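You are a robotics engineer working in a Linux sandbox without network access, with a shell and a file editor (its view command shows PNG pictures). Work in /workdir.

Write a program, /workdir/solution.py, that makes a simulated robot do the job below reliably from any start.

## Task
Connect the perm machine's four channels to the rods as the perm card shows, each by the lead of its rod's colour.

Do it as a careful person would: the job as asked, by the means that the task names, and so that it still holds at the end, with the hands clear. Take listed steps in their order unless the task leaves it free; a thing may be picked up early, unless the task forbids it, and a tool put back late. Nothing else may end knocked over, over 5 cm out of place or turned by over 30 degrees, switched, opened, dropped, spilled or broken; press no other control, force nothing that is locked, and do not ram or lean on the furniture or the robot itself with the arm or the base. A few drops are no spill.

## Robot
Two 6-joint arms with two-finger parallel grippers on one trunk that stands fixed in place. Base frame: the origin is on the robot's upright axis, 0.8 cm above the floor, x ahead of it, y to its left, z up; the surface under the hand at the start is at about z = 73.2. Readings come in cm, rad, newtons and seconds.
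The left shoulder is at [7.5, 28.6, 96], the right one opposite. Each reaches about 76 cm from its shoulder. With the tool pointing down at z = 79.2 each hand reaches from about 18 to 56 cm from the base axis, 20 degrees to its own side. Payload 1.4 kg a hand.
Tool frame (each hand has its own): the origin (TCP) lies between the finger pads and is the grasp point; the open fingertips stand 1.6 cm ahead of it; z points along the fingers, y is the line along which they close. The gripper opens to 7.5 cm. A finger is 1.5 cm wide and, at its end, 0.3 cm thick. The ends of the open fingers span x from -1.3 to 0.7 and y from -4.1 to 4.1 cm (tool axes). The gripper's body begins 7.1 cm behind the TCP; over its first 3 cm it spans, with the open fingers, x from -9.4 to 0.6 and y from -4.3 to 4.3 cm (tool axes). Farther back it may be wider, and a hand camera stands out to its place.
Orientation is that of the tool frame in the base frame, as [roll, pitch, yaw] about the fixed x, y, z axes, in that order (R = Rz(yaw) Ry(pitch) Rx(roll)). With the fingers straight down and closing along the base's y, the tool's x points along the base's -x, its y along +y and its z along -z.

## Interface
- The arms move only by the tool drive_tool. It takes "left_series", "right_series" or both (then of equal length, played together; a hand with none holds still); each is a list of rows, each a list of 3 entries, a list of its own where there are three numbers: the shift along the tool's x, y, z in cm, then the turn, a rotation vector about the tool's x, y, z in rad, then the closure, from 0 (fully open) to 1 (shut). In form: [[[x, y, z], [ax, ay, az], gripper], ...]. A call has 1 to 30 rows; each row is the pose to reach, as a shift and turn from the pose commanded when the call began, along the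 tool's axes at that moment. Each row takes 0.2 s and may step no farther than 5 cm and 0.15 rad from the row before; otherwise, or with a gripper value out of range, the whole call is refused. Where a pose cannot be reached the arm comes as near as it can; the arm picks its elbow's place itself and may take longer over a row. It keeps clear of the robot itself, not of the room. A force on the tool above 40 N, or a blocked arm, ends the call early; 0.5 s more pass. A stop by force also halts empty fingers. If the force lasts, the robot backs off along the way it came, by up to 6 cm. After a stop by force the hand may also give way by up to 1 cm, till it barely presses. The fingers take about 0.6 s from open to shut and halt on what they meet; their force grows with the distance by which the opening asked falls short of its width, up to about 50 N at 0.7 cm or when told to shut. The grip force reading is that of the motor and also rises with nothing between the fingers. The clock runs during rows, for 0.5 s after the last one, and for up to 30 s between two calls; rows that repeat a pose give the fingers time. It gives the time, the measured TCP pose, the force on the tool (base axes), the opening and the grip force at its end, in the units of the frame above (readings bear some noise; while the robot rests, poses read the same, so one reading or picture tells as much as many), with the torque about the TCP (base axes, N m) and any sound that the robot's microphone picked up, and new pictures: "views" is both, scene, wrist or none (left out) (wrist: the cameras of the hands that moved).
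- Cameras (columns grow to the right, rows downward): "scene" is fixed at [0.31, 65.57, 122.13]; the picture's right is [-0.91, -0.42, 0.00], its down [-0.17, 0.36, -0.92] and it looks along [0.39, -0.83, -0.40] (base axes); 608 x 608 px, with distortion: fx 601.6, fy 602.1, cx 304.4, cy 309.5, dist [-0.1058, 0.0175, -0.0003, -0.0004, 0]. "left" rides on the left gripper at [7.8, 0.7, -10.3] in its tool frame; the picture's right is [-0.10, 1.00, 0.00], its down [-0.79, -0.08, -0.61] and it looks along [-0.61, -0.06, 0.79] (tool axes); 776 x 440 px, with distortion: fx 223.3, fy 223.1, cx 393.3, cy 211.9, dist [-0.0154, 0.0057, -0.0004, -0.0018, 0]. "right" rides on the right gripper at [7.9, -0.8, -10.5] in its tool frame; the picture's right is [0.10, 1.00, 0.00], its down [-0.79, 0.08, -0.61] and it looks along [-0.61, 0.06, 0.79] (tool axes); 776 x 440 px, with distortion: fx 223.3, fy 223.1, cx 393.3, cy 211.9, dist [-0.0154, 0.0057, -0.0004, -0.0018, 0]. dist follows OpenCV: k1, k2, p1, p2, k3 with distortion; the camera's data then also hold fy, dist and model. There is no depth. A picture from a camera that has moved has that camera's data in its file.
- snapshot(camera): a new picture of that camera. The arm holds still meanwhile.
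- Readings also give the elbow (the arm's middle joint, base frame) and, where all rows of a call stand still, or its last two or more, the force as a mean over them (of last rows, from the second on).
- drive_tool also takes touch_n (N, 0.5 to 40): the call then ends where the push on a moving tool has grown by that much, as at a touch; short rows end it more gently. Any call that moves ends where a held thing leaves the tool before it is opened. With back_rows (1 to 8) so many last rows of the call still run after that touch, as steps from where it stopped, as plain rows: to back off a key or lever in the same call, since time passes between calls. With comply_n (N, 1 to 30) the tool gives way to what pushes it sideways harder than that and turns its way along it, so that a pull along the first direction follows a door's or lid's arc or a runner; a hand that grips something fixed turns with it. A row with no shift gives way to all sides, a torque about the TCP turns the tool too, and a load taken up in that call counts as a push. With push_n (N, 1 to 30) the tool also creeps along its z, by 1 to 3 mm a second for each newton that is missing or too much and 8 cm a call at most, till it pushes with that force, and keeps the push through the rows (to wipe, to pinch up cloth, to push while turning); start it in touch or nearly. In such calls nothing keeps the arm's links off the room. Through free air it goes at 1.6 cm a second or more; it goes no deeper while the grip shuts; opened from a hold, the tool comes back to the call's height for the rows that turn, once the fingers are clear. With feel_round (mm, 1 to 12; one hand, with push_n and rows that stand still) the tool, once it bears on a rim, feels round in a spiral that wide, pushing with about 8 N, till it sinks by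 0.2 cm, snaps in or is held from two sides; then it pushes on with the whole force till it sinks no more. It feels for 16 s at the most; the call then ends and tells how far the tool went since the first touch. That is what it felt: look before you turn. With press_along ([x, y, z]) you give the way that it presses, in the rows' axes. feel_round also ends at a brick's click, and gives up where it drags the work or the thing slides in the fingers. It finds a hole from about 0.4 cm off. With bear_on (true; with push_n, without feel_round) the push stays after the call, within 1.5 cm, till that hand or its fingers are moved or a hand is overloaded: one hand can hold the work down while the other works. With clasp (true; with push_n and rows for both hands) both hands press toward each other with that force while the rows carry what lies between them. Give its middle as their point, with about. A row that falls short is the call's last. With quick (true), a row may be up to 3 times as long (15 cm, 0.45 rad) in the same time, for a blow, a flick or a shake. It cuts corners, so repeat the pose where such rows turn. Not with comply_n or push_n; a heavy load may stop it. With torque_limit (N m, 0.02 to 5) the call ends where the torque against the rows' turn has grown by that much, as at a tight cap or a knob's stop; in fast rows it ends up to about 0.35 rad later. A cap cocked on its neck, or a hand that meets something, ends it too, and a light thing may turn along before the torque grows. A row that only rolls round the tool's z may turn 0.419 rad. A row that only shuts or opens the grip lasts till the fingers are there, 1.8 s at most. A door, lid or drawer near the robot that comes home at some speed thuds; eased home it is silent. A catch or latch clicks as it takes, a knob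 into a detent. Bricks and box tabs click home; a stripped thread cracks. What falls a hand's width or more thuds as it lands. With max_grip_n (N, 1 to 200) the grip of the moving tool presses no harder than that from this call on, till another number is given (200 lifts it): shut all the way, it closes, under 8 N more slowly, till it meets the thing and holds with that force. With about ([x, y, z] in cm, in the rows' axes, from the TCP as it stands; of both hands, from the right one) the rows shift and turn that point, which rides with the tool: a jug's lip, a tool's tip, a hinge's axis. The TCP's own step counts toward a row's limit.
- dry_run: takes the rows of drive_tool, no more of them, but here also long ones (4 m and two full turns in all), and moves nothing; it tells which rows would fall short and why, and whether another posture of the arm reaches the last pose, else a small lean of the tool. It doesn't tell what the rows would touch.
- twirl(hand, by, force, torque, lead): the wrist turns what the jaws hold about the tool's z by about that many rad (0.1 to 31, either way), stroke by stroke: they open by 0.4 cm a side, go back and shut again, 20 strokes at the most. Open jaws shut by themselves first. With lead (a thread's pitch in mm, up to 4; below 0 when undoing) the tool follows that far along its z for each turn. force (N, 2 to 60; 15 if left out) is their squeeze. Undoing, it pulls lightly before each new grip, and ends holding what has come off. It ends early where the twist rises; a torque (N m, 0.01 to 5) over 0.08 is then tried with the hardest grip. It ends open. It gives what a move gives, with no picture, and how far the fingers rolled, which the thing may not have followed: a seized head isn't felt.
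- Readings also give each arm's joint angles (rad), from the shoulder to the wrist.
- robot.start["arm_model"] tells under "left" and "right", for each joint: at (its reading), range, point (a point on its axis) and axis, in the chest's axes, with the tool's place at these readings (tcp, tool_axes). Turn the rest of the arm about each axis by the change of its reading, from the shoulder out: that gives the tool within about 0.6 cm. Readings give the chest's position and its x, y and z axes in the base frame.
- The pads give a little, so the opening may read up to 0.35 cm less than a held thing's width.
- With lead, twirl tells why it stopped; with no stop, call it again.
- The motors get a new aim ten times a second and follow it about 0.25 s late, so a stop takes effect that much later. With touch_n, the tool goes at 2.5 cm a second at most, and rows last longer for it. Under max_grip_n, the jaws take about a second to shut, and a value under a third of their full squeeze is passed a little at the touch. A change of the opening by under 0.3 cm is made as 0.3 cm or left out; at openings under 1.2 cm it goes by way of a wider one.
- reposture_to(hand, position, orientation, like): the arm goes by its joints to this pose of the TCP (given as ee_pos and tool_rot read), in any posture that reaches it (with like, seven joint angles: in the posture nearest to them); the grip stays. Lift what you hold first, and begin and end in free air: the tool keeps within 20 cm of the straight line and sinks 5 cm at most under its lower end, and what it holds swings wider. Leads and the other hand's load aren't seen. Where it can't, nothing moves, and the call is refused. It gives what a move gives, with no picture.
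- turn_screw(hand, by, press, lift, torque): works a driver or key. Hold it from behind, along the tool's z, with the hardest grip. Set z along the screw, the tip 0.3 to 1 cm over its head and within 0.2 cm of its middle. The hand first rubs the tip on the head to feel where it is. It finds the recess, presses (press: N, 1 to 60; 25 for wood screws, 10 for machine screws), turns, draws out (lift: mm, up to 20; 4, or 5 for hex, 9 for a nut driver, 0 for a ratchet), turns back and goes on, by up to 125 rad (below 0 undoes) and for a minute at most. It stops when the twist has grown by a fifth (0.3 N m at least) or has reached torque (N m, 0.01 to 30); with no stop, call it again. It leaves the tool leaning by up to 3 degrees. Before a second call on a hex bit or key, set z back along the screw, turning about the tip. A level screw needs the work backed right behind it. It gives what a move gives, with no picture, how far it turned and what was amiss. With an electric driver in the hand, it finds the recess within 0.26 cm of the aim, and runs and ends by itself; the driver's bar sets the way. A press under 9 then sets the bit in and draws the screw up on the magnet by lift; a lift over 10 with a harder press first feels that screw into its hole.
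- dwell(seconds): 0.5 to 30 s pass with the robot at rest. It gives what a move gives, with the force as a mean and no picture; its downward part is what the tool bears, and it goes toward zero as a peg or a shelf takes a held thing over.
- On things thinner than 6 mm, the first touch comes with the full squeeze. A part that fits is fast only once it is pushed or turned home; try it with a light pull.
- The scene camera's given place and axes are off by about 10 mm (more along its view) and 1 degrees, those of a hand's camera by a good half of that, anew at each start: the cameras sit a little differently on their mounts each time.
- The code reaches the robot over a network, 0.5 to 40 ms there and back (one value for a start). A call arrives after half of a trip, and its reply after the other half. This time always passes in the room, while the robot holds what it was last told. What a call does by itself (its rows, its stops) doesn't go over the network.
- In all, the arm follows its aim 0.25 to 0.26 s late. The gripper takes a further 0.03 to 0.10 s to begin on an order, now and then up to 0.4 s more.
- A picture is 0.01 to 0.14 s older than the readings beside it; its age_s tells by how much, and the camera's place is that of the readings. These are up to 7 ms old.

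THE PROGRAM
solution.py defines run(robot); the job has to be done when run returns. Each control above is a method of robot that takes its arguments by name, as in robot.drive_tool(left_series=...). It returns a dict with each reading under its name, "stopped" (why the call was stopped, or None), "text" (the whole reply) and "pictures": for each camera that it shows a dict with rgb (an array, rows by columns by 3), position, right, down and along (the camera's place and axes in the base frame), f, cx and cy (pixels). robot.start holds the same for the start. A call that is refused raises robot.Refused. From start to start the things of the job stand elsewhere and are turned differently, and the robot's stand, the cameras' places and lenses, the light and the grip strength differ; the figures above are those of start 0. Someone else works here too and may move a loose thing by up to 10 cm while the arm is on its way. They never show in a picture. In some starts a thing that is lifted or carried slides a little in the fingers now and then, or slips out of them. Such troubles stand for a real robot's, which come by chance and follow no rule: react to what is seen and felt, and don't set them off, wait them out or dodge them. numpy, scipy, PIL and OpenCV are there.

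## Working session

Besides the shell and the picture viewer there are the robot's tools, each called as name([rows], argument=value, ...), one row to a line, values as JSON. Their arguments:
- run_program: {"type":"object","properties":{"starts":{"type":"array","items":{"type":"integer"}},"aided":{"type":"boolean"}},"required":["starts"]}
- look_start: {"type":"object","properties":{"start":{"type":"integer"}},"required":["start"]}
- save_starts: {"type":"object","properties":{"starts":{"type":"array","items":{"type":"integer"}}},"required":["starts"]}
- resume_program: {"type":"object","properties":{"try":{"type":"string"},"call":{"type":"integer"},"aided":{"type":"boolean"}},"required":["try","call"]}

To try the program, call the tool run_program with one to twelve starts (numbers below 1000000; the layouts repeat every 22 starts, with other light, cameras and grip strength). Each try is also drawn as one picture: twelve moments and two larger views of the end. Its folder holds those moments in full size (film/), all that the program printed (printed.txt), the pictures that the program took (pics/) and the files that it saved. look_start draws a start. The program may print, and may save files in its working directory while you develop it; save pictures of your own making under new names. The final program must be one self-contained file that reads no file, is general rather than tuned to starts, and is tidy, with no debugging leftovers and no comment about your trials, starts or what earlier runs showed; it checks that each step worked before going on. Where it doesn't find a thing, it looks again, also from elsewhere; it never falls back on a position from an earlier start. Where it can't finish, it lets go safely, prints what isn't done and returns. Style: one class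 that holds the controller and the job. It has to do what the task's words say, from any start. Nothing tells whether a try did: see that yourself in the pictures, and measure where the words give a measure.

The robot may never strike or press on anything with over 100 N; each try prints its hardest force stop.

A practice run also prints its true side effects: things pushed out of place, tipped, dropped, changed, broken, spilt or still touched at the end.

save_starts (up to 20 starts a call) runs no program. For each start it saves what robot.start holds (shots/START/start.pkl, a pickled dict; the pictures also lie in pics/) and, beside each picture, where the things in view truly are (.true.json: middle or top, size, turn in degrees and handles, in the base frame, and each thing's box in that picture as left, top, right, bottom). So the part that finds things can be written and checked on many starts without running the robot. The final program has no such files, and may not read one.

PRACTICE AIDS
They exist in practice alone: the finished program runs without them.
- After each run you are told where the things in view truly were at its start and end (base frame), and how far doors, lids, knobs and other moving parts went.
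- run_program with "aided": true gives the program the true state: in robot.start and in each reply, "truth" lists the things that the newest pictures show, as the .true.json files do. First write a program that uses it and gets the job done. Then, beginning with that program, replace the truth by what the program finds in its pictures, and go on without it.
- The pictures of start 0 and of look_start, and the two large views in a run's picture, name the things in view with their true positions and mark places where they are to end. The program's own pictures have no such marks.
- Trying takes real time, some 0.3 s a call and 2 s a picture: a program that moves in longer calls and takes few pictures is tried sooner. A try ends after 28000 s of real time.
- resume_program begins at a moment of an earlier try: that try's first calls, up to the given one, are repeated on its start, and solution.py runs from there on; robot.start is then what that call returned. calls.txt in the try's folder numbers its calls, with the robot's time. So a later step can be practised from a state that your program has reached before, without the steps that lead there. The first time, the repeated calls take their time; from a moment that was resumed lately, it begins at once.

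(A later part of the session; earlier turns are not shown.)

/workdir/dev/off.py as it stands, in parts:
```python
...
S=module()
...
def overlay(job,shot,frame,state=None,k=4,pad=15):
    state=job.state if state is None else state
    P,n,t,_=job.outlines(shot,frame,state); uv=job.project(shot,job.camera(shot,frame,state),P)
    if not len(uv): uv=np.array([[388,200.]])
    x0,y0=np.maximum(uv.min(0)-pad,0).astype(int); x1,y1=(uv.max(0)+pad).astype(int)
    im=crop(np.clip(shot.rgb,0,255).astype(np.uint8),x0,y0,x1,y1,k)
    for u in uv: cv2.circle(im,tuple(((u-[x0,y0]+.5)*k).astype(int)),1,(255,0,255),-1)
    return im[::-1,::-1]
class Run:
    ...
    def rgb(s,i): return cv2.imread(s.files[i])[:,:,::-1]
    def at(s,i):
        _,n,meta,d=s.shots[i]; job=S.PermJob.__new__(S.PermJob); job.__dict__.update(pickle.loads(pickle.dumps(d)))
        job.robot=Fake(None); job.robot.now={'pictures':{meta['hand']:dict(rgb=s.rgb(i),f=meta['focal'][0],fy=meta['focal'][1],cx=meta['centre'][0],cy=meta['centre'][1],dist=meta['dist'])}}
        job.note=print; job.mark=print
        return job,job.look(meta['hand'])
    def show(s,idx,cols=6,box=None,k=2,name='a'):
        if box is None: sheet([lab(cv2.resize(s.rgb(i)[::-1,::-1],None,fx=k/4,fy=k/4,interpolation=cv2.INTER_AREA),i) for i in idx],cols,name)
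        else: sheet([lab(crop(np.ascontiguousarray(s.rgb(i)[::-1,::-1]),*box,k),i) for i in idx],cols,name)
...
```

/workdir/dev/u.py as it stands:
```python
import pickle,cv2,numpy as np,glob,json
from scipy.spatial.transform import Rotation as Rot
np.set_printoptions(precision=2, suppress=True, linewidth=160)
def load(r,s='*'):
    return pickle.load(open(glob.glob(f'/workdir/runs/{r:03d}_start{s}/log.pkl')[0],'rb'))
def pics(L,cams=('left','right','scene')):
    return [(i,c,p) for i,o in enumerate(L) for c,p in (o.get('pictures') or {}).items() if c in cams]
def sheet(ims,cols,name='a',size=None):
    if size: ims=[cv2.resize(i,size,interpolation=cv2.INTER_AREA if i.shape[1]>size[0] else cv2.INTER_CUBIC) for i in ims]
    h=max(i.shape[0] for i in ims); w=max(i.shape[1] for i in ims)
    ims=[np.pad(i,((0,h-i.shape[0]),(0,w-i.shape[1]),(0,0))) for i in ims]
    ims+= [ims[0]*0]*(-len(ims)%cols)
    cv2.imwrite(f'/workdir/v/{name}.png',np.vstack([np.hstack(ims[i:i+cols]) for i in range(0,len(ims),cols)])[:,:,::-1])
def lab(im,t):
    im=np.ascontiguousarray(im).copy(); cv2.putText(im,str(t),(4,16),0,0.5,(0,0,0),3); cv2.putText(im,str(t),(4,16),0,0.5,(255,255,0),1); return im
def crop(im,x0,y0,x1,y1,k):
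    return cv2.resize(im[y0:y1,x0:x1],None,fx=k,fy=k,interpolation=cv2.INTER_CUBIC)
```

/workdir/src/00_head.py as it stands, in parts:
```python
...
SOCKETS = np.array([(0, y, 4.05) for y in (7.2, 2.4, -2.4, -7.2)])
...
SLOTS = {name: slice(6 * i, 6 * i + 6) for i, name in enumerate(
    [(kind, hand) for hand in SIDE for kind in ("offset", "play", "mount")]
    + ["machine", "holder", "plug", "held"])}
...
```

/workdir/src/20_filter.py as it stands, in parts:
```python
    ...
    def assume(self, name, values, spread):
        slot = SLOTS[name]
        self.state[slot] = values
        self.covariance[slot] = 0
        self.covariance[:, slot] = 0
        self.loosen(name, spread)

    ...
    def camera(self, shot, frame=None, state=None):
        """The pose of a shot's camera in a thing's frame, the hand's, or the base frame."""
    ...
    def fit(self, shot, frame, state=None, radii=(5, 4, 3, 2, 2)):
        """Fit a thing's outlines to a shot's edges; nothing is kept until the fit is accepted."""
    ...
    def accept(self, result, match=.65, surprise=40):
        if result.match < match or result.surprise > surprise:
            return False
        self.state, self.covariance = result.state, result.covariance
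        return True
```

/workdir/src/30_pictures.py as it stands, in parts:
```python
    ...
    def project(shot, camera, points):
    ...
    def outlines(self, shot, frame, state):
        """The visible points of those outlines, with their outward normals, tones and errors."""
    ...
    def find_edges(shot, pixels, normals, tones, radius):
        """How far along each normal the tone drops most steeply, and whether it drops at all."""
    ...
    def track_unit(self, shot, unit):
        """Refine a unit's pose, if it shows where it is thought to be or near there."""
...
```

View /workdir/v/a.png

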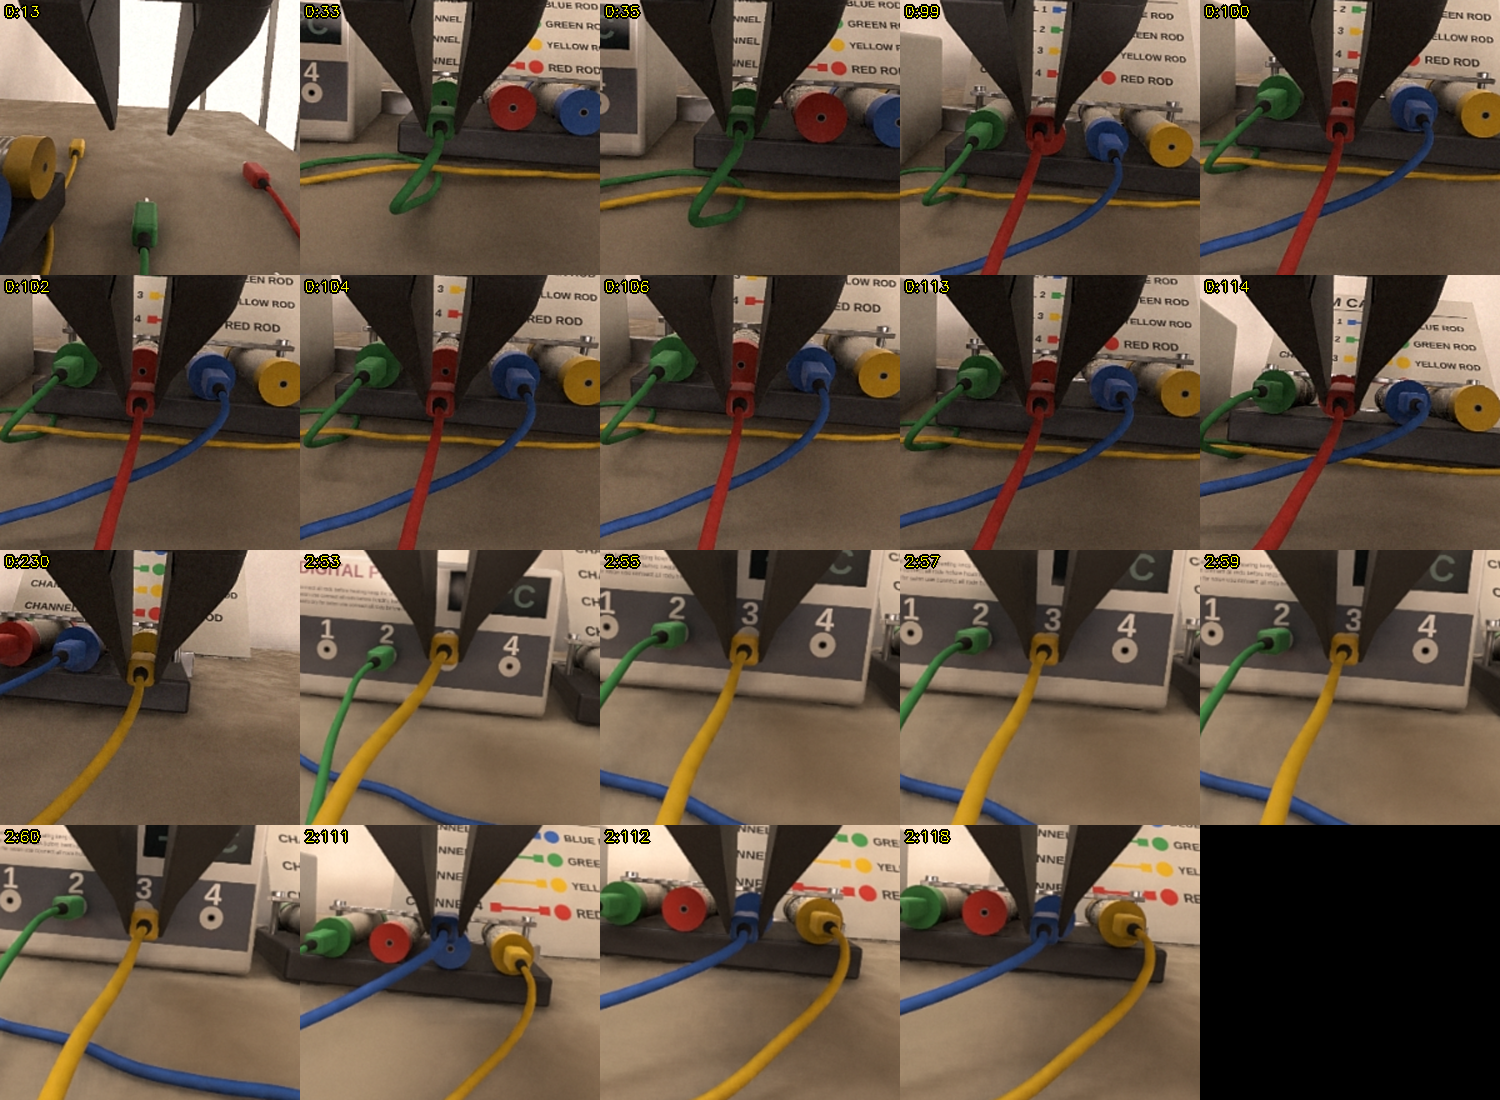

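```bash
cd /workdir/dev; grep -E "^\[c(1[3-5][0-9]) " ../runs/011_start2/notes.txt | cut -c1-110; cat > t15.py <<'E'
from off import *
ims=[]
for st,idx in ((0,[13,100,114,121,230]),(2,[112,118,131])):
    R=Run(11,st)
    for i in idx:
        job,shot=R.at(i)
        r=job.fit(shot,'holder'); print(st,i,r.count,round(r.match,2),round(r.surprise,1))
        ims.append(lab(overlay(job,shot,'holder',r.state,k=3,pad=12),f'{st}:{i}'))
        s0=job.state.copy(); print(job.track_unit(shot,'holder'),job.track_unit(shot,'machine'),abs(job.state-s0).max())
sheet(ims,2)
E
python t15.py
```

```text
[c131 p51 256s] settle [-0.   -0.02  0.18]
[c133 p51 259s] settle [-0.17  0.05 -0.19]
[c134 p51 261s] width 1.30 55.10
[c136 p52 263s] held 36 0.75 0.19 [ 0.19  0.03 -1.55  0.    0.78 -0.  ] 1.30
[c138 p53 269s] held 35 0.83 1.12 [ 0.28  0.03 -1.69  0.    0.79 -0.  ] 1.30
[c138 p53 269s] line up [-3.74  0.03  1.91]
[c140 p54 271s] held 35 0.83 0.39 [ 0.32  0.03 -1.77  0.    0.79 -0.  ] 1.30
[c140 p54 271s] line up [-1.84 -0.1  -0.33]
[c142 p55 273s] held 36 0.97 0.38 [ 0.36  0.04 -1.82  0.01  0.79 -0.  ] 1.30
[c142 p55 273s] line up [-0.49  0.09 -0.21]
[c144 p56 276s] held 36 0.92 0.28 [ 0.4   0.04 -1.85  0.    0.79 -0.  ] 1.30
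[c144 p56 276s] line up [-1.56 -0.16 -0.22]
[c146 p57 278s] held 35 0.97 0.86 [ 0.4   0.04 -1.9   0.01  0.8  -0.  ] 1.30
[c146 p57 278s] line up [-0.52  0.31  0.1 ]
[c148 p58 280s] held 35 0.97 0.06 [ 0.41  0.04 -1.91  0.01  0.8   0.  ] 1.30
[c148 p58 280s] line up [-1.77 -0.45 -0.37]
[c150 p59 282s] held 37 0.95 0.20 [ 0.42  0.04 -1.93  0.01  0.81 -0.  ] 1.30
[c150 p59 282s] line up [-0.56  0.37  0.08]
[c152 p60 284s] held 35 0.91 0.34 [ 0.44  0.04 -1.94  0.01  0.8   0.  ] 1.30
[c152 p60 284s] line up [-1.69 -0.34 -0.25]
[c153 p60 286s] TROUBLE the plug doesn't line up with its socket
[c157 p60 295s] MARK step
[c159 p61 300s] scan 0 r(35.8,-37.3,-88) r(39.8,7.9,64) b(40.3,-20.1,-106) b(53.0,24.2,73) y(47.7,-25.4,-51) y
[c159 p61 300s] STEP ('yellow', 'right', 'direct') ('machine', 2) 2.86 [51.34 -3.26 73.82] None
0 13 253 0.09 0.1
True False 0.11719984072415457
0 100 138 0.8 0.3
True True 0.005019215258760035
0 114 157 0.53 0.5
False True 0.0025299257343078807
0 121 179 0.6 2.0
False True 0.0031183187072159058
0 230 120 0.66 0.7
False True 0.0023219227409107795
2 112 155 0.67 0.6
False True 0.005334566544165975
2 118 166 0.67 0.8
False True 0.005011881627993375
2 131 156 0.69 2.5
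False True 0.004472909319066076
```

View /workdir/v/a.png

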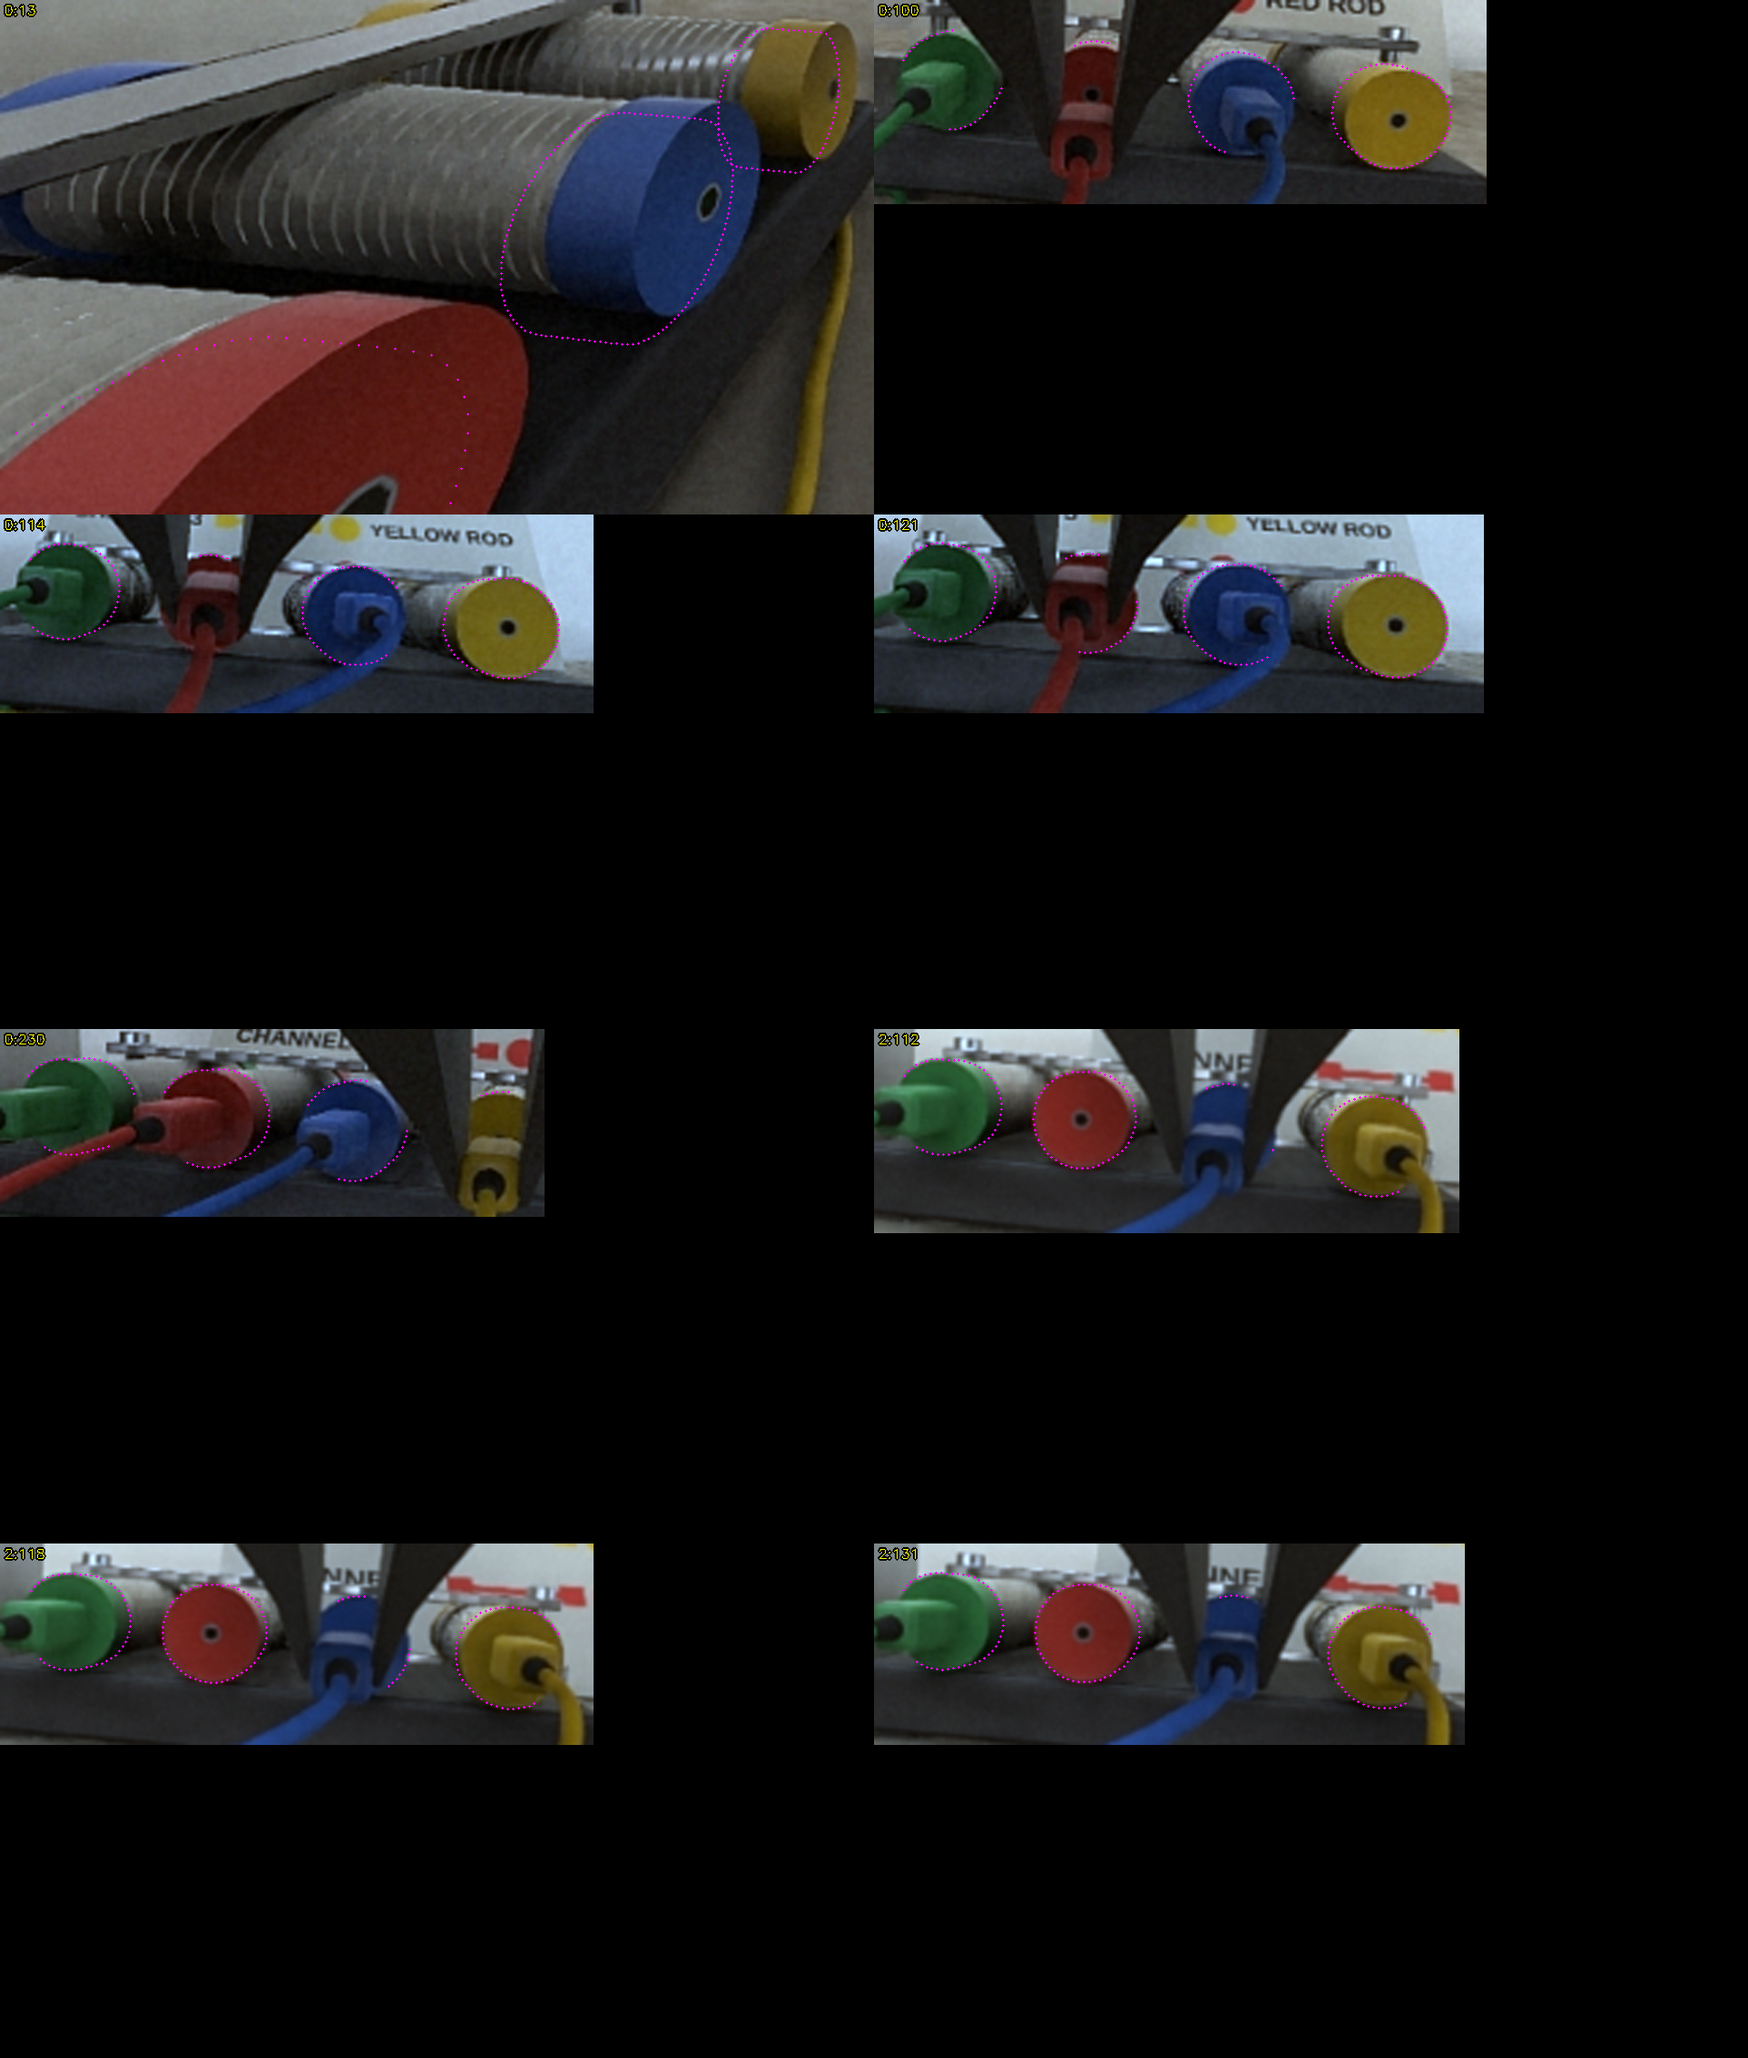

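```bash
cd /workdir/dev; cat > t15.py <<'E'
from off import *
np.set_printoptions(precision=1)
R=Run(11,2); last=None
for e in R.moves:
    if 136<=e[1]<=153:
        q=np.array(e[2]['right_joint angles'])[S.JOINTS]; c,sag,fr=e[3]['right']
        if last is not None: print(e[1],'moved',(q-last)*1e3,'cmd-q',(c-q)*1e3,'sag',sag*1e3,'fr',fr*1e3)
        last=q
ims=[]
import re
for st in (0,2):
    R=Run(11,st); L=open(R.dir+'/notes.txt').read().splitlines()
    idx=[int(re.search(r' p(\d+)',l).group(1))+1 for l in L if 'width' in l][:12]
    for i in idx: ims.append(lab(crop(np.ascontiguousarray(R.rgb(i)[::-1,::-1]),360,225-22*(st==2),410,275-22*(st==2),5),f'{st}:{i}'))
sheet(ims,6)
E
python t15.py
```

```text
139 moved [-24.  87. -52. -52. -12. -21.] cmd-q [ -6.4  23.8 -25.  -10.6  -7.7  -6.3] sag [ 0.9 -0.7 -1.4 -3.   3.5 -0.3] fr [ 6.4 25.4 13.7 16.2 13.1  9.8]
141 moved [-14.  33. -73.  36.  -7. -10.] cmd-q [ -7.7  20.  -14.8  10.  -11.   -9.3] sag [ 0.7 -0.9 -3.  -1.4  3.5 -0.3] fr [ 6.6 25.2 15.3 14.6 13.1  9.8]
143 moved [ 17. -36.  75. -45.  14.  12.] cmd-q [  7.8 -31.4  16.4 -13.1  18.7  13.2] sag [ 0.7 -1.7 -2.3 -2.   3.5 -0.3] fr [ 6.6 24.3 14.6 13.9 13.1  9.8]
145 moved [-12.  26. -61.  33. -11. -12.] cmd-q [ -7.5  22.2 -21.   17.8 -11.6  -6.7] sag [ 0.7 -2.8 -1.5 -1.4  3.5 -0.3] fr [ 6.6 25.4 15.4 13.3 13.1  9.8]
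147 moved [ 14. -33.  83. -47.  21.  15.] cmd-q [  8.4 -30.3  12.5 -16.8  14.    8.9] sag [ 0.7 -2.9 -2.3 -0.3  3.5 -0.3] fr [ 6.6 25.3 16.2 14.5 13.1  9.8]
149 moved [ -9.  31. -69.  26.  -9. -12.] cmd-q [ -8.   18.9 -14.5  10.4 -11.6 -12.1] sag [ 0.7 -3.3 -2.6 -0.7  3.5 -0.3] fr [ 6.6 25.7 16.  14.9 13.1  9.8]
151 moved [ 12. -33.  75. -38.  14.   9.] cmd-q [  7.8 -31.4  17.2 -22.1  15.9   9.5] sag [ 0.7 -4.  -1.8 -1.4  3.5 -0.3] fr [ 6.6 25.  15.2 14.2 13.1  9.8]
153 moved [-12.  23. -63.  31. -15.  -9.] cmd-q [ -8.   26.5 -24.7  19.3 -12.   -9.6] sag [ 0.7 -4.5 -1.  -2.7  3.5 -0.3] fr [ 6.6 25.5 15.9 15.4 13.1  9.8]
```

View /workdir/v/a.png

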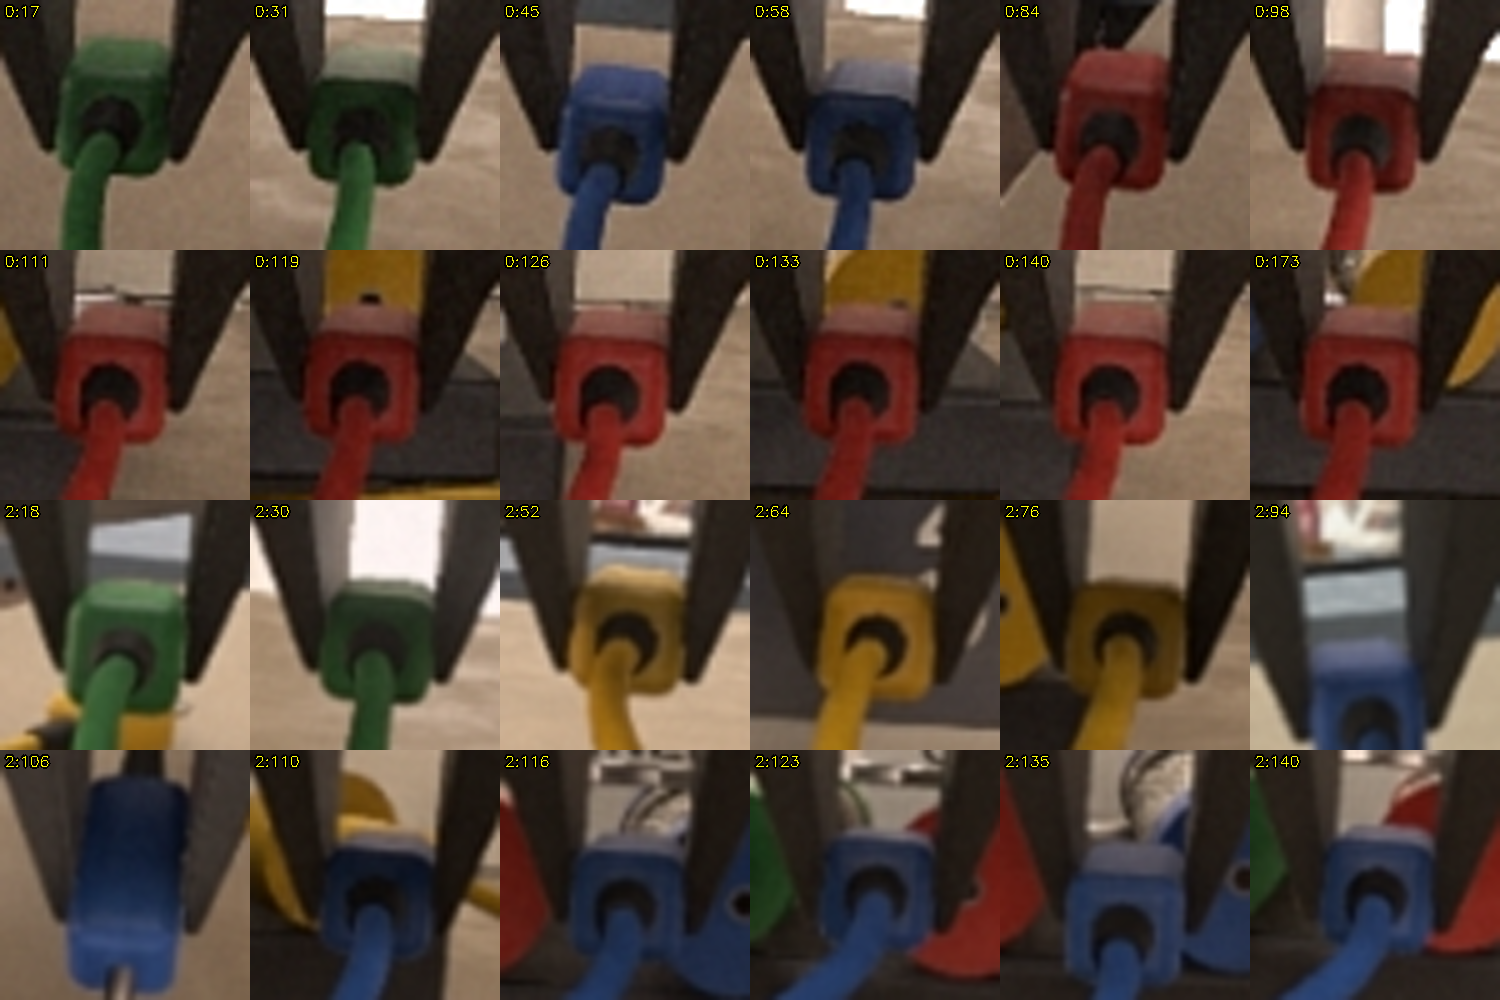

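```bash
cd /workdir/dev; cat > t16.py <<'E'
from off import *
import sys
rows=[]
for st in (0,2):
    R=Run(11,st); hist=[]; k=0
    for e in R.log:
        if e[0]=='move': hist.append(np.array(e[2]['right_joint angles'])[S.JOINTS])
        if e[0]=='shot':
            if e[2]['hand']=='right' and k>14 and not e[3]['arms']['right'].load.any() and e[2]['holding']:
                job,shot=R.at(k)
                job.assume(('play','right'),0,[.01,.001,.001,.001,.004,.004])
                ok=[job.accept(job.fit(shot,u,radii=S.WIDE_SEARCH),.6) for u in S.UNITS]
                if any(ok): rows.append((st,k,*(hist[-1]-hist[-2])[[0,4,5]]*1e3,*job.state[S.SLOTS['play','right']][[0,4,5]]*1e3, hist[-1][0]))
            k+=1
            if k>170: break
np.set_printoptions(precision=1,threshold=100000)
rows=np.array(rows); print(rows[abs(rows[:,2])>2])
E
python t16.py
```

```text
[[    0.     18.    119.   1088.   1284.     -0.1     0.9     2.1     0.9]
 [    0.     19.    -34.    -23.    -24.      7.2     3.3     3.6     0.9]
 [    0.     20.    -26.    -12.    -21.      6.      2.      4.      0.8]
 [    0.     32.    -33.    -23.    -32.      3.3     1.4     1.7     0.5]
 [    0.     33.    -26.    -28.    -12.      2.4     0.4     0.5     0.4]
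 [    0.     34.    -18.    -17.    -12.      2.7    -0.8     1.5     0.4]
 [    0.     46.     10.   1035.   1208.     -2.5    -0.3    -1.8     1. ]
 [    0.     47.    -21.    -18.    -28.      2.8     4.6     0.9     1. ]
 [    0.     48.    -23.      0.    -26.      2.      1.7     1.1     0.9]
 [    0.     60.    -20.    -15.     -8.      0.9     0.4     0.9     0.2]
 [    0.     61.    -21.    -32.    -16.      0.4    -0.1    -0.4     0.2]
 [    0.     85.   -108.    944.   1148.      2.9    -3.     -3.2     0.7]
 [    0.     86.    -35.    -15.    -23.      3.1    -1.5    -0.4     0.7]
 [    0.     87.    -16.    -13.     -8.      2.5     0.8    -0.1     0.6]
 [    0.     99.    409.   -567.   -857.      2.8     2.     -1.5     0.3]
 [    0.    100.    -16.    -14.    -12.      2.1     0.4    -0.6     0.3]
 [    0.    101.     -7.     -7.     -7.      2.2     1.      1.1     0.2]
 [    0.    102.      5.      4.      3.     -3.3    -1.6    -1.3     0.3]
 [    0.    103.     -5.    -11.      4.      2.7     1.8    -0.9     0.2]
 [    0.    105.    -11.    -14.     -4.      2.7     1.     -0.6     0.2]
 [    0.    106.      6.      9.      9.     -2.8     0.3    -1.      0.2]
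 [    0.    111.     -2.      3.      1.      0.     -0.7    -2.6    -0.1]
 [    0.    112.    341.     89.    105.      2.      1.7    -0.7     0.3]
 [    0.    113.    -21.    -15.    -14.      2.3    -0.6    -1.3     0.3]
 [    0.    114.     22.     48.    -16.     -2.1    -0.6     0.4     0.3]
 [    0.    119.     -2.      0.      0.      2.3     1.1     0.6     0.1]
 [    0.    120.    203.    -14.    -34.      1.8     0.6    -1.4     0.3]
 [    0.    121.     -7.      6.    -13.      2.8    -3.5     0.2     0.3]
 [    0.    127.    333.     45.     31.      2.4     0.6    -0.2     0.3]
 [    0.    133.      2.      2.      0.      2.6     1.4     1.2     0.1]
 [    0.    134.    216.     33.    -14.      4.      0.5     0.4     0.3]
 [    0.    135.    -10.     -4.     -1.      2.5     0.2    -1.2     0.3]
 [    0.    140.      2.      0.      2.      1.2     2.2    -4.2    -0. ]
 [    0.    141.    319.     20.     38.      2.1    -0.8    -0.1     0.3]
 [    0.    142.    -12.     -2.     -9.      2.4    -0.1     0.      0.3]
 [    0.    143.     -9.     -7.     -8.      2.6     1.3     1.      0.3]
 [    0.    144.     -5.    -18.     14.      2.8     1.1    -3.      0.2]
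 [    0.    145.     -9.     -8.     -2.      3.3     1.2    -0.4     0.2]
 [    0.    149.      2.      2.      1.     -2.4     0.9     0.1     0.2]
 [    0.    150.     -6.     -9.     -1.      3.5     1.9     0.3     0.2]
 [    0.    151.      6.      4.      1.     -2.2    -0.     -0.1     0.2]
 [    0.    152.     -4.      0.     -1.      1.5    -1.3     0.1     0.2]
 [    0.    153.      4.      3.      1.     -2.2     1.2     1.3     0.2]
 [    0.    154.     -6.     -8.     -7.      3.5     1.3     0.6     0.2]
 [    0.    155.      4.      3.     11.     -0.6    -1.1    -1.5     0.2]
 [    0.    156.     -7.     -7.     -4.      3.1     1.2     0.4     0.2]
 [    0.    160.      7.      6.      5.     -3.9    -1.6    -1.9     0.2]
 [    0.    161.     -5.      1.     -2.      2.4    -1.      0.9     0.2]
 [    0.    162.      5.     -1.      0.     -2.8     0.6     1.1     0.2]
 [    0.    163.     -5.     -6.      0.      2.2     2.5     0.7     0.2]
 [    0.    164.      4.      4.      2.     -1.7    -0.7    -0.7     0.2]
 [    0.    165.     -6.      0.     -5.      3.8    -1.      0.9     0.2]
 [    2.     19.    -76.    -31.    -61.      5.2     0.5     2.8     0.8]
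 [    2.     20.    -27.      1.    -36.      3.4     2.      2.8     0.7]
 [    2.     21.    -16.    -21.    -14.      2.8     1.8     3.      0.7]
 [    2.     31.    267.   -470.  -1382.     -2.9     0.6     0.6     0.4]
 [    2.     32.     -5.      9.    -21.      3.1    -2.4     2.      0.4]
 [    2.     33.    -28.    -30.     -9.      2.9     0.2     0.4     0.4]
 [    2.     34.     14.     11.     11.     -3.1    -0.5    -1.1     0.4]
 [    2.     35.    -11.    -14.     -9.      2.4    -0.3     0.8     0.4]
 [    2.     36.      9.     12.     12.     -3.     -0.8    -0.6     0.4]
 [    2.     37.     -7.    -12.    -12.      2.1    -1.2     2.      0.4]
 [    2.     38.      9.     14.     10.     -3.     -1.      1.      0.4]
 [    2.     53.   -185.    646.    714.      3.2    -0.3     0.6     0.7]
 [    2.     54.    -24.    -12.    -21.      1.3    -1.3    -0.2     0.7]
 [    2.     55.    -14.     -7.    -10.      1.9    -2.2     0.8     0.6]
 [    2.     56.     17.     14.     12.     -2.8    -3.     -1.3     0.7]
 [    2.     57.    -12.    -11.    -12.      2.5    -0.9     0.8     0.7]
 [    2.     58.     14.     21.     15.     -2.5    -2.5    -1.6     0.7]
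 [    2.     59.     -9.     -9.    -12.      3.2    -0.3     1.6     0.7]
 [    2.     60.     12.     14.      9.     -2.7    -2.8    -1.6     0.7]
 [    2.     65.     45.    -62.   -156.     -3.1    -1.     -0.5     0.7]
 [    2.     66.    -23.    -24.    -19.      4.      0.4     1.6     0.7]
 [    2.     67.    -29.    -16.    -21.      2.8    -0.2     2.      0.7]
 [    2.     77.   -192.   -511.   -805.      2.7     0.2     0.5     0.1]
 [    2.     78.    -16.    -10.    -10.      2.5    -1.6     0.      0.1]
 [    2.     79.     -5.      8.     -7.      1.6    -3.7    -0.6     0.1]
 [    2.    110.      2.     -2.     -2.      0.1    -0.2    -2.3     0.3]
 [    2.    111.   -104.   -464.   -679.      3.7     0.7    -4.      0.2]
 [    2.    112.    -13.     -4.     -9.      3.     -0.3    -2.7     0.2]
 [    2.    116.     -2.     -2.      0.     -1.5     1.5    -2.2     0.2]
 [    2.    117.     -2.     -2.      0.     -1.4     1.6    -2.1     0.2]
 [    2.    118.    -72.   -122.   -143.      2.9     2.4    -0.5     0.2]
 [    2.    123.     -2.      0.      0.     -0.1     0.2    -1.2     0.3]
 [    2.    124.   -132.    -42.    -49.      3.8     0.6    -1.4     0.2]
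 [    2.    125.    -16.    -12.     -5.      3.1     0.5    -2.      0.2]
 [    2.    127.     12.     19.     -2.     -1.3    -0.1     0.2     0.2]
 [    2.    128.     -5.     -8.     -9.      2.4     0.8    -1.      0.2]
 [    2.    129.      5.      3.     14.     -1.4    -0.1    -0.4     0.2]
 [    2.    130.    -12.    -19.    -28.      3.5     0.2    -0.3     0.2]
 [    2.    131.      7.      5.     14.     -2.6     0.7    -1.      0.2]
 [    2.    141.   -164.   -133.   -135.      2.7     0.7    -0.3     0.2]
 [    2.    142.    -14.    -10.     -7.      3.9     2.1    -0.4     0.2]
 [    2.    143.     -7.      2.      6.      2.3    -0.9    -2.3     0.2]
 [    2.    147.     -2.      0.     -1.      0.1     0.      0.3     0.3]
 [    2.    153.   -114.   -363.   -473.      3.1     1.6     0.3     0.2]
 [    2.    154.    -10.      2.      6.      2.8    -1.9    -3.4     0.2]]
```

```bash
cd /workdir/dev; cat > t15.py <<'E'
from off import *
R=Run(11,0); ims=[]
for i in (55,67,68,69,70,71,72,209,250,304):
    job,shot=R.at(i); u=job.project(shot,job.camera(shot),np.array([38,0,73.5])).astype(int)
    x0,y0=np.clip(u-[60,50],0,[776-120,440-100])
    ims.append(lab(crop(np.ascontiguousarray(R.rgb(i)),x0,y0,x0+120,y0+100,2.58)[::-1,::-1],i))
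sheet(ims,5,'b')
R.show([209,304],2,k=4,name='c')
a=cv2.imread('/workdir/v/b.png'); b=cv2.imread('/workdir/v/c.png'); cv2.imwrite('/workdir/v/a.png',np.vstack([a[:,:1545],b[:,:1545]]))
E
python t15.py
```

```text
(no output)
```

View /workdir/v/a.png

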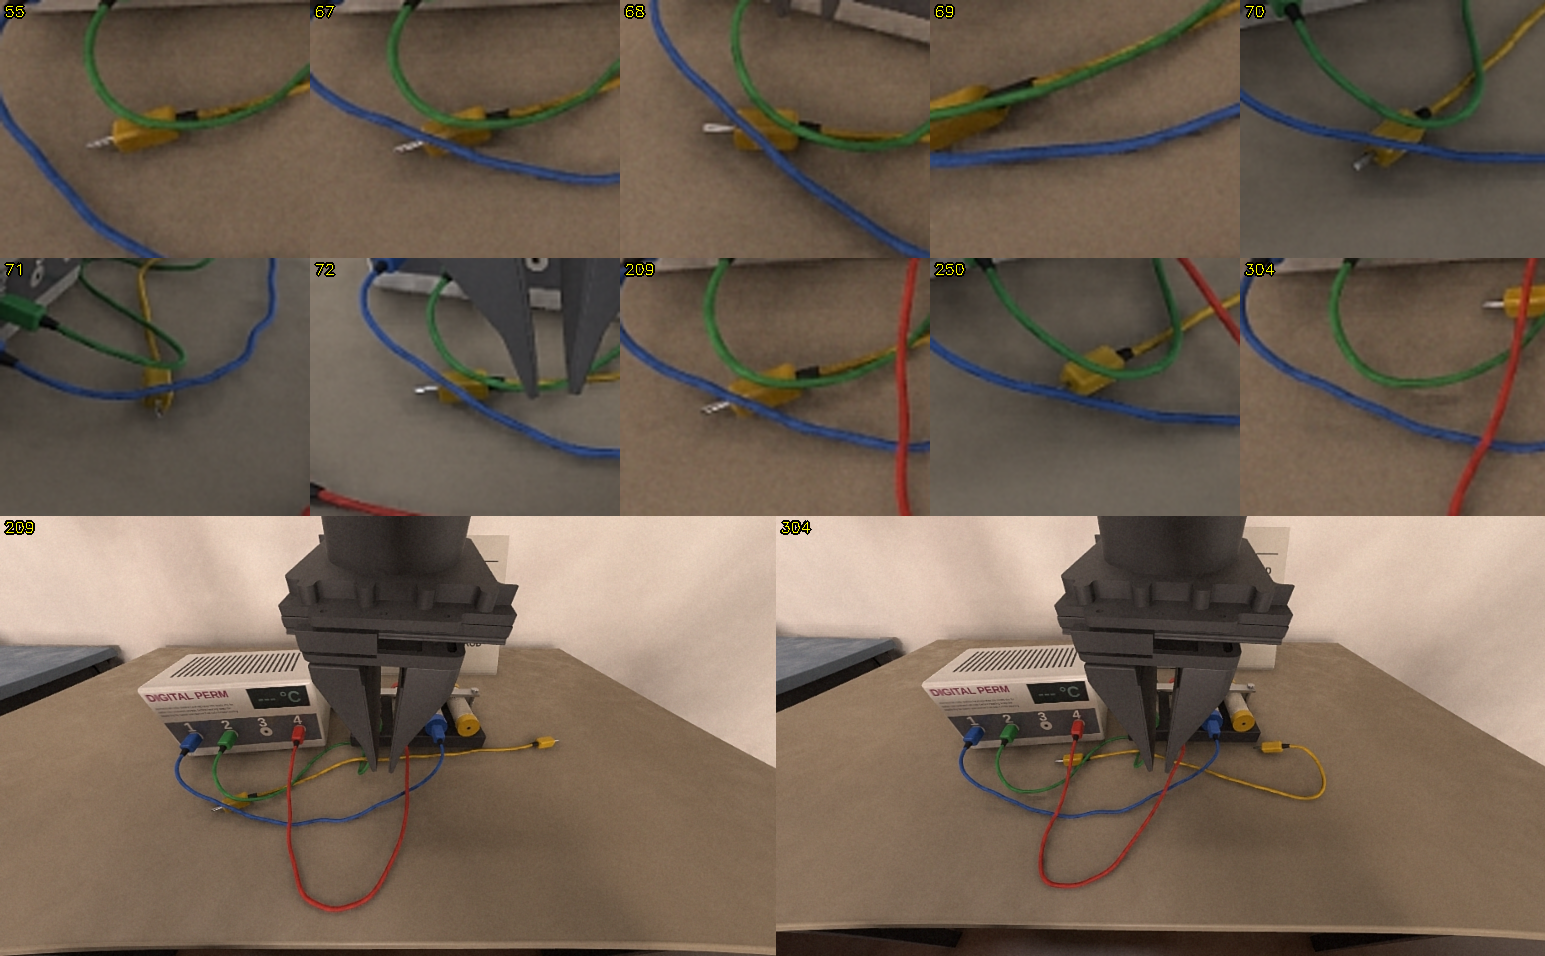

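```bash
cd /workdir/dev; cat > t15.py <<'E'
from off import *
np.set_printoptions(precision=1,linewidth=250)
ims=[]
for st,idx in ((0,[8,9,100,114]),(2,[9,10,112,131])):
    R=Run(11,st)
    for i in idx:
        job,shot=R.at(i)
        r=job.fit(shot,'holder'); P,n,t,_=job.outlines(shot,'holder',r.state); cam=job.camera(shot,'holder',r.state)
        o,f=job.find_edges(shot,job.project(shot,cam,P),n,t,3)
        print(st,i,r.count,round(r.match,2),'found',f.mean().round(2),'dist',cam[0])
        for k in range(4):
            m=abs(P[:,1]-S.SOCKETS[k,1])<2.2
            if m.any(): print('    ',job.rods[k],[ (nm,round(float(np.median(o[m&f&q])),1)) for nm,q in (('front',P[:,0]<.1),('back',P[:,0]>1.2),('top',P[:,2]>5.2),('bot',P[:,2]<2.9)) if (m&f&q).any()])
        if i>99: ims.append(overlay(job,shot,'holder',r.state,k=6,pad=6))
sheet(ims,1)
E
python t15.py
```

```text
0 8 211 0.91 found 1.0 dist [-19.5  -0.7  10.2]
     green [('front', -0.1), ('back', -0.5), ('top', -0.1), ('bot', 0.1)]
     red [('front', 0.3), ('back', -1.2), ('top', -1.3), ('bot', 0.7)]
     blue [('front', -0.0), ('back', 0.3), ('top', 0.3), ('bot', -0.1)]
     yellow [('front', -0.2), ('back', -0.4), ('top', 0.0), ('bot', 0.1)]
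0 9 148 0.89 found 1.0 dist [-24.6  14.8  17.9]
     green [('front', -0.1), ('back', 0.1), ('top', -0.0), ('bot', -0.1)]
     red [('front', 0.2), ('back', 0.0), ('top', 0.1), ('bot', 0.0)]
     blue [('front', 0.1), ('back', -0.6), ('top', 0.1), ('bot', 0.1)]
     yellow [('front', -0.3), ('back', -0.2), ('top', -0.4), ('bot', -0.2)]
0 100 138 0.8 found 1.0 dist [-19.1   1.7   8.2]
     green [('front', -0.1), ('back', -0.9), ('top', 0.7), ('bot', 0.0)]
     red [('back', -1.5), ('top', -1.5)]
     blue [('front', 0.2), ('back', -0.0), ('top', 0.3), ('bot', 0.3)]
     yellow [('front', -0.1), ('back', -0.2), ('top', -0.2), ('bot', -0.2)]
0 114 157 0.53 found 0.96 dist [-19.9   1.5   4.8]
     green [('front', 0.3), ('back', -0.3), ('top', 1.9), ('bot', 0.2)]
     red [('front', -0.1), ('top', -0.1)]
     blue [('front', 0.3), ('back', 0.6), ('top', -1.1), ('bot', 0.8)]
     yellow [('front', -0.0), ('back', -0.8), ('top', 0.0), ('bot', -0.0)]
2 9 227 0.89 found 1.0 dist [-19.4  -0.6   9.1]
     green [('front', -0.2), ('back', -0.6), ('top', -0.0), ('bot', 0.0)]
     red [('front', 0.2), ('back', -1.1), ('top', -1.0), ('bot', 0.3)]
     blue [('front', 0.0), ('back', 0.7), ('top', 0.7), ('bot', 0.0)]
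     yellow [('front', -0.2), ('back', -0.2), ('top', 0.0), ('bot', -0.3)]
2 10 148 0.93 found 1.0 dist [-24.6  15.3  16.5]
     green [('front', -0.1), ('back', -0.1), ('top', -0.1), ('bot', -0.2)]
     red [('front', 0.2), ('back', 0.1), ('top', -0.1), ('bot', 0.1)]
     blue [('front', 0.0), ('back', -0.3), ('top', 0.2), ('bot', 0.0)]
     yellow [('front', -0.4), ('back', -0.2), ('top', -0.4), ('bot', -0.5)]
2 112 155 0.67 found 0.96 dist [-19.5  -2.8   5.9]
     green [('front', -0.2), ('back', -0.6), ('top', -0.5), ('bot', -0.1)]
     red [('front', 0.1), ('back', -1.6), ('top', 0.1), ('bot', -0.0)]
     blue [('front', -1.7), ('back', 0.1), ('top', -1.3)]
     yellow [('front', 0.2), ('back', -0.9), ('top', 0.2), ('bot', 0.1)]
2 131 156 0.69 found 0.97 dist [-19.2  -3.    5.9]
     green [('front', -0.2), ('back', -0.7), ('top', -0.0), ('bot', -0.0)]
     red [('front', -0.1), ('back', -2.0), ('top', -0.1), ('bot', -0.1)]
     blue [('front', -1.3), ('back', -0.2), ('top', -0.9)]
     yellow [('front', -0.1), ('back', -0.2), ('top', -0.0), ('bot', -0.2)]
```

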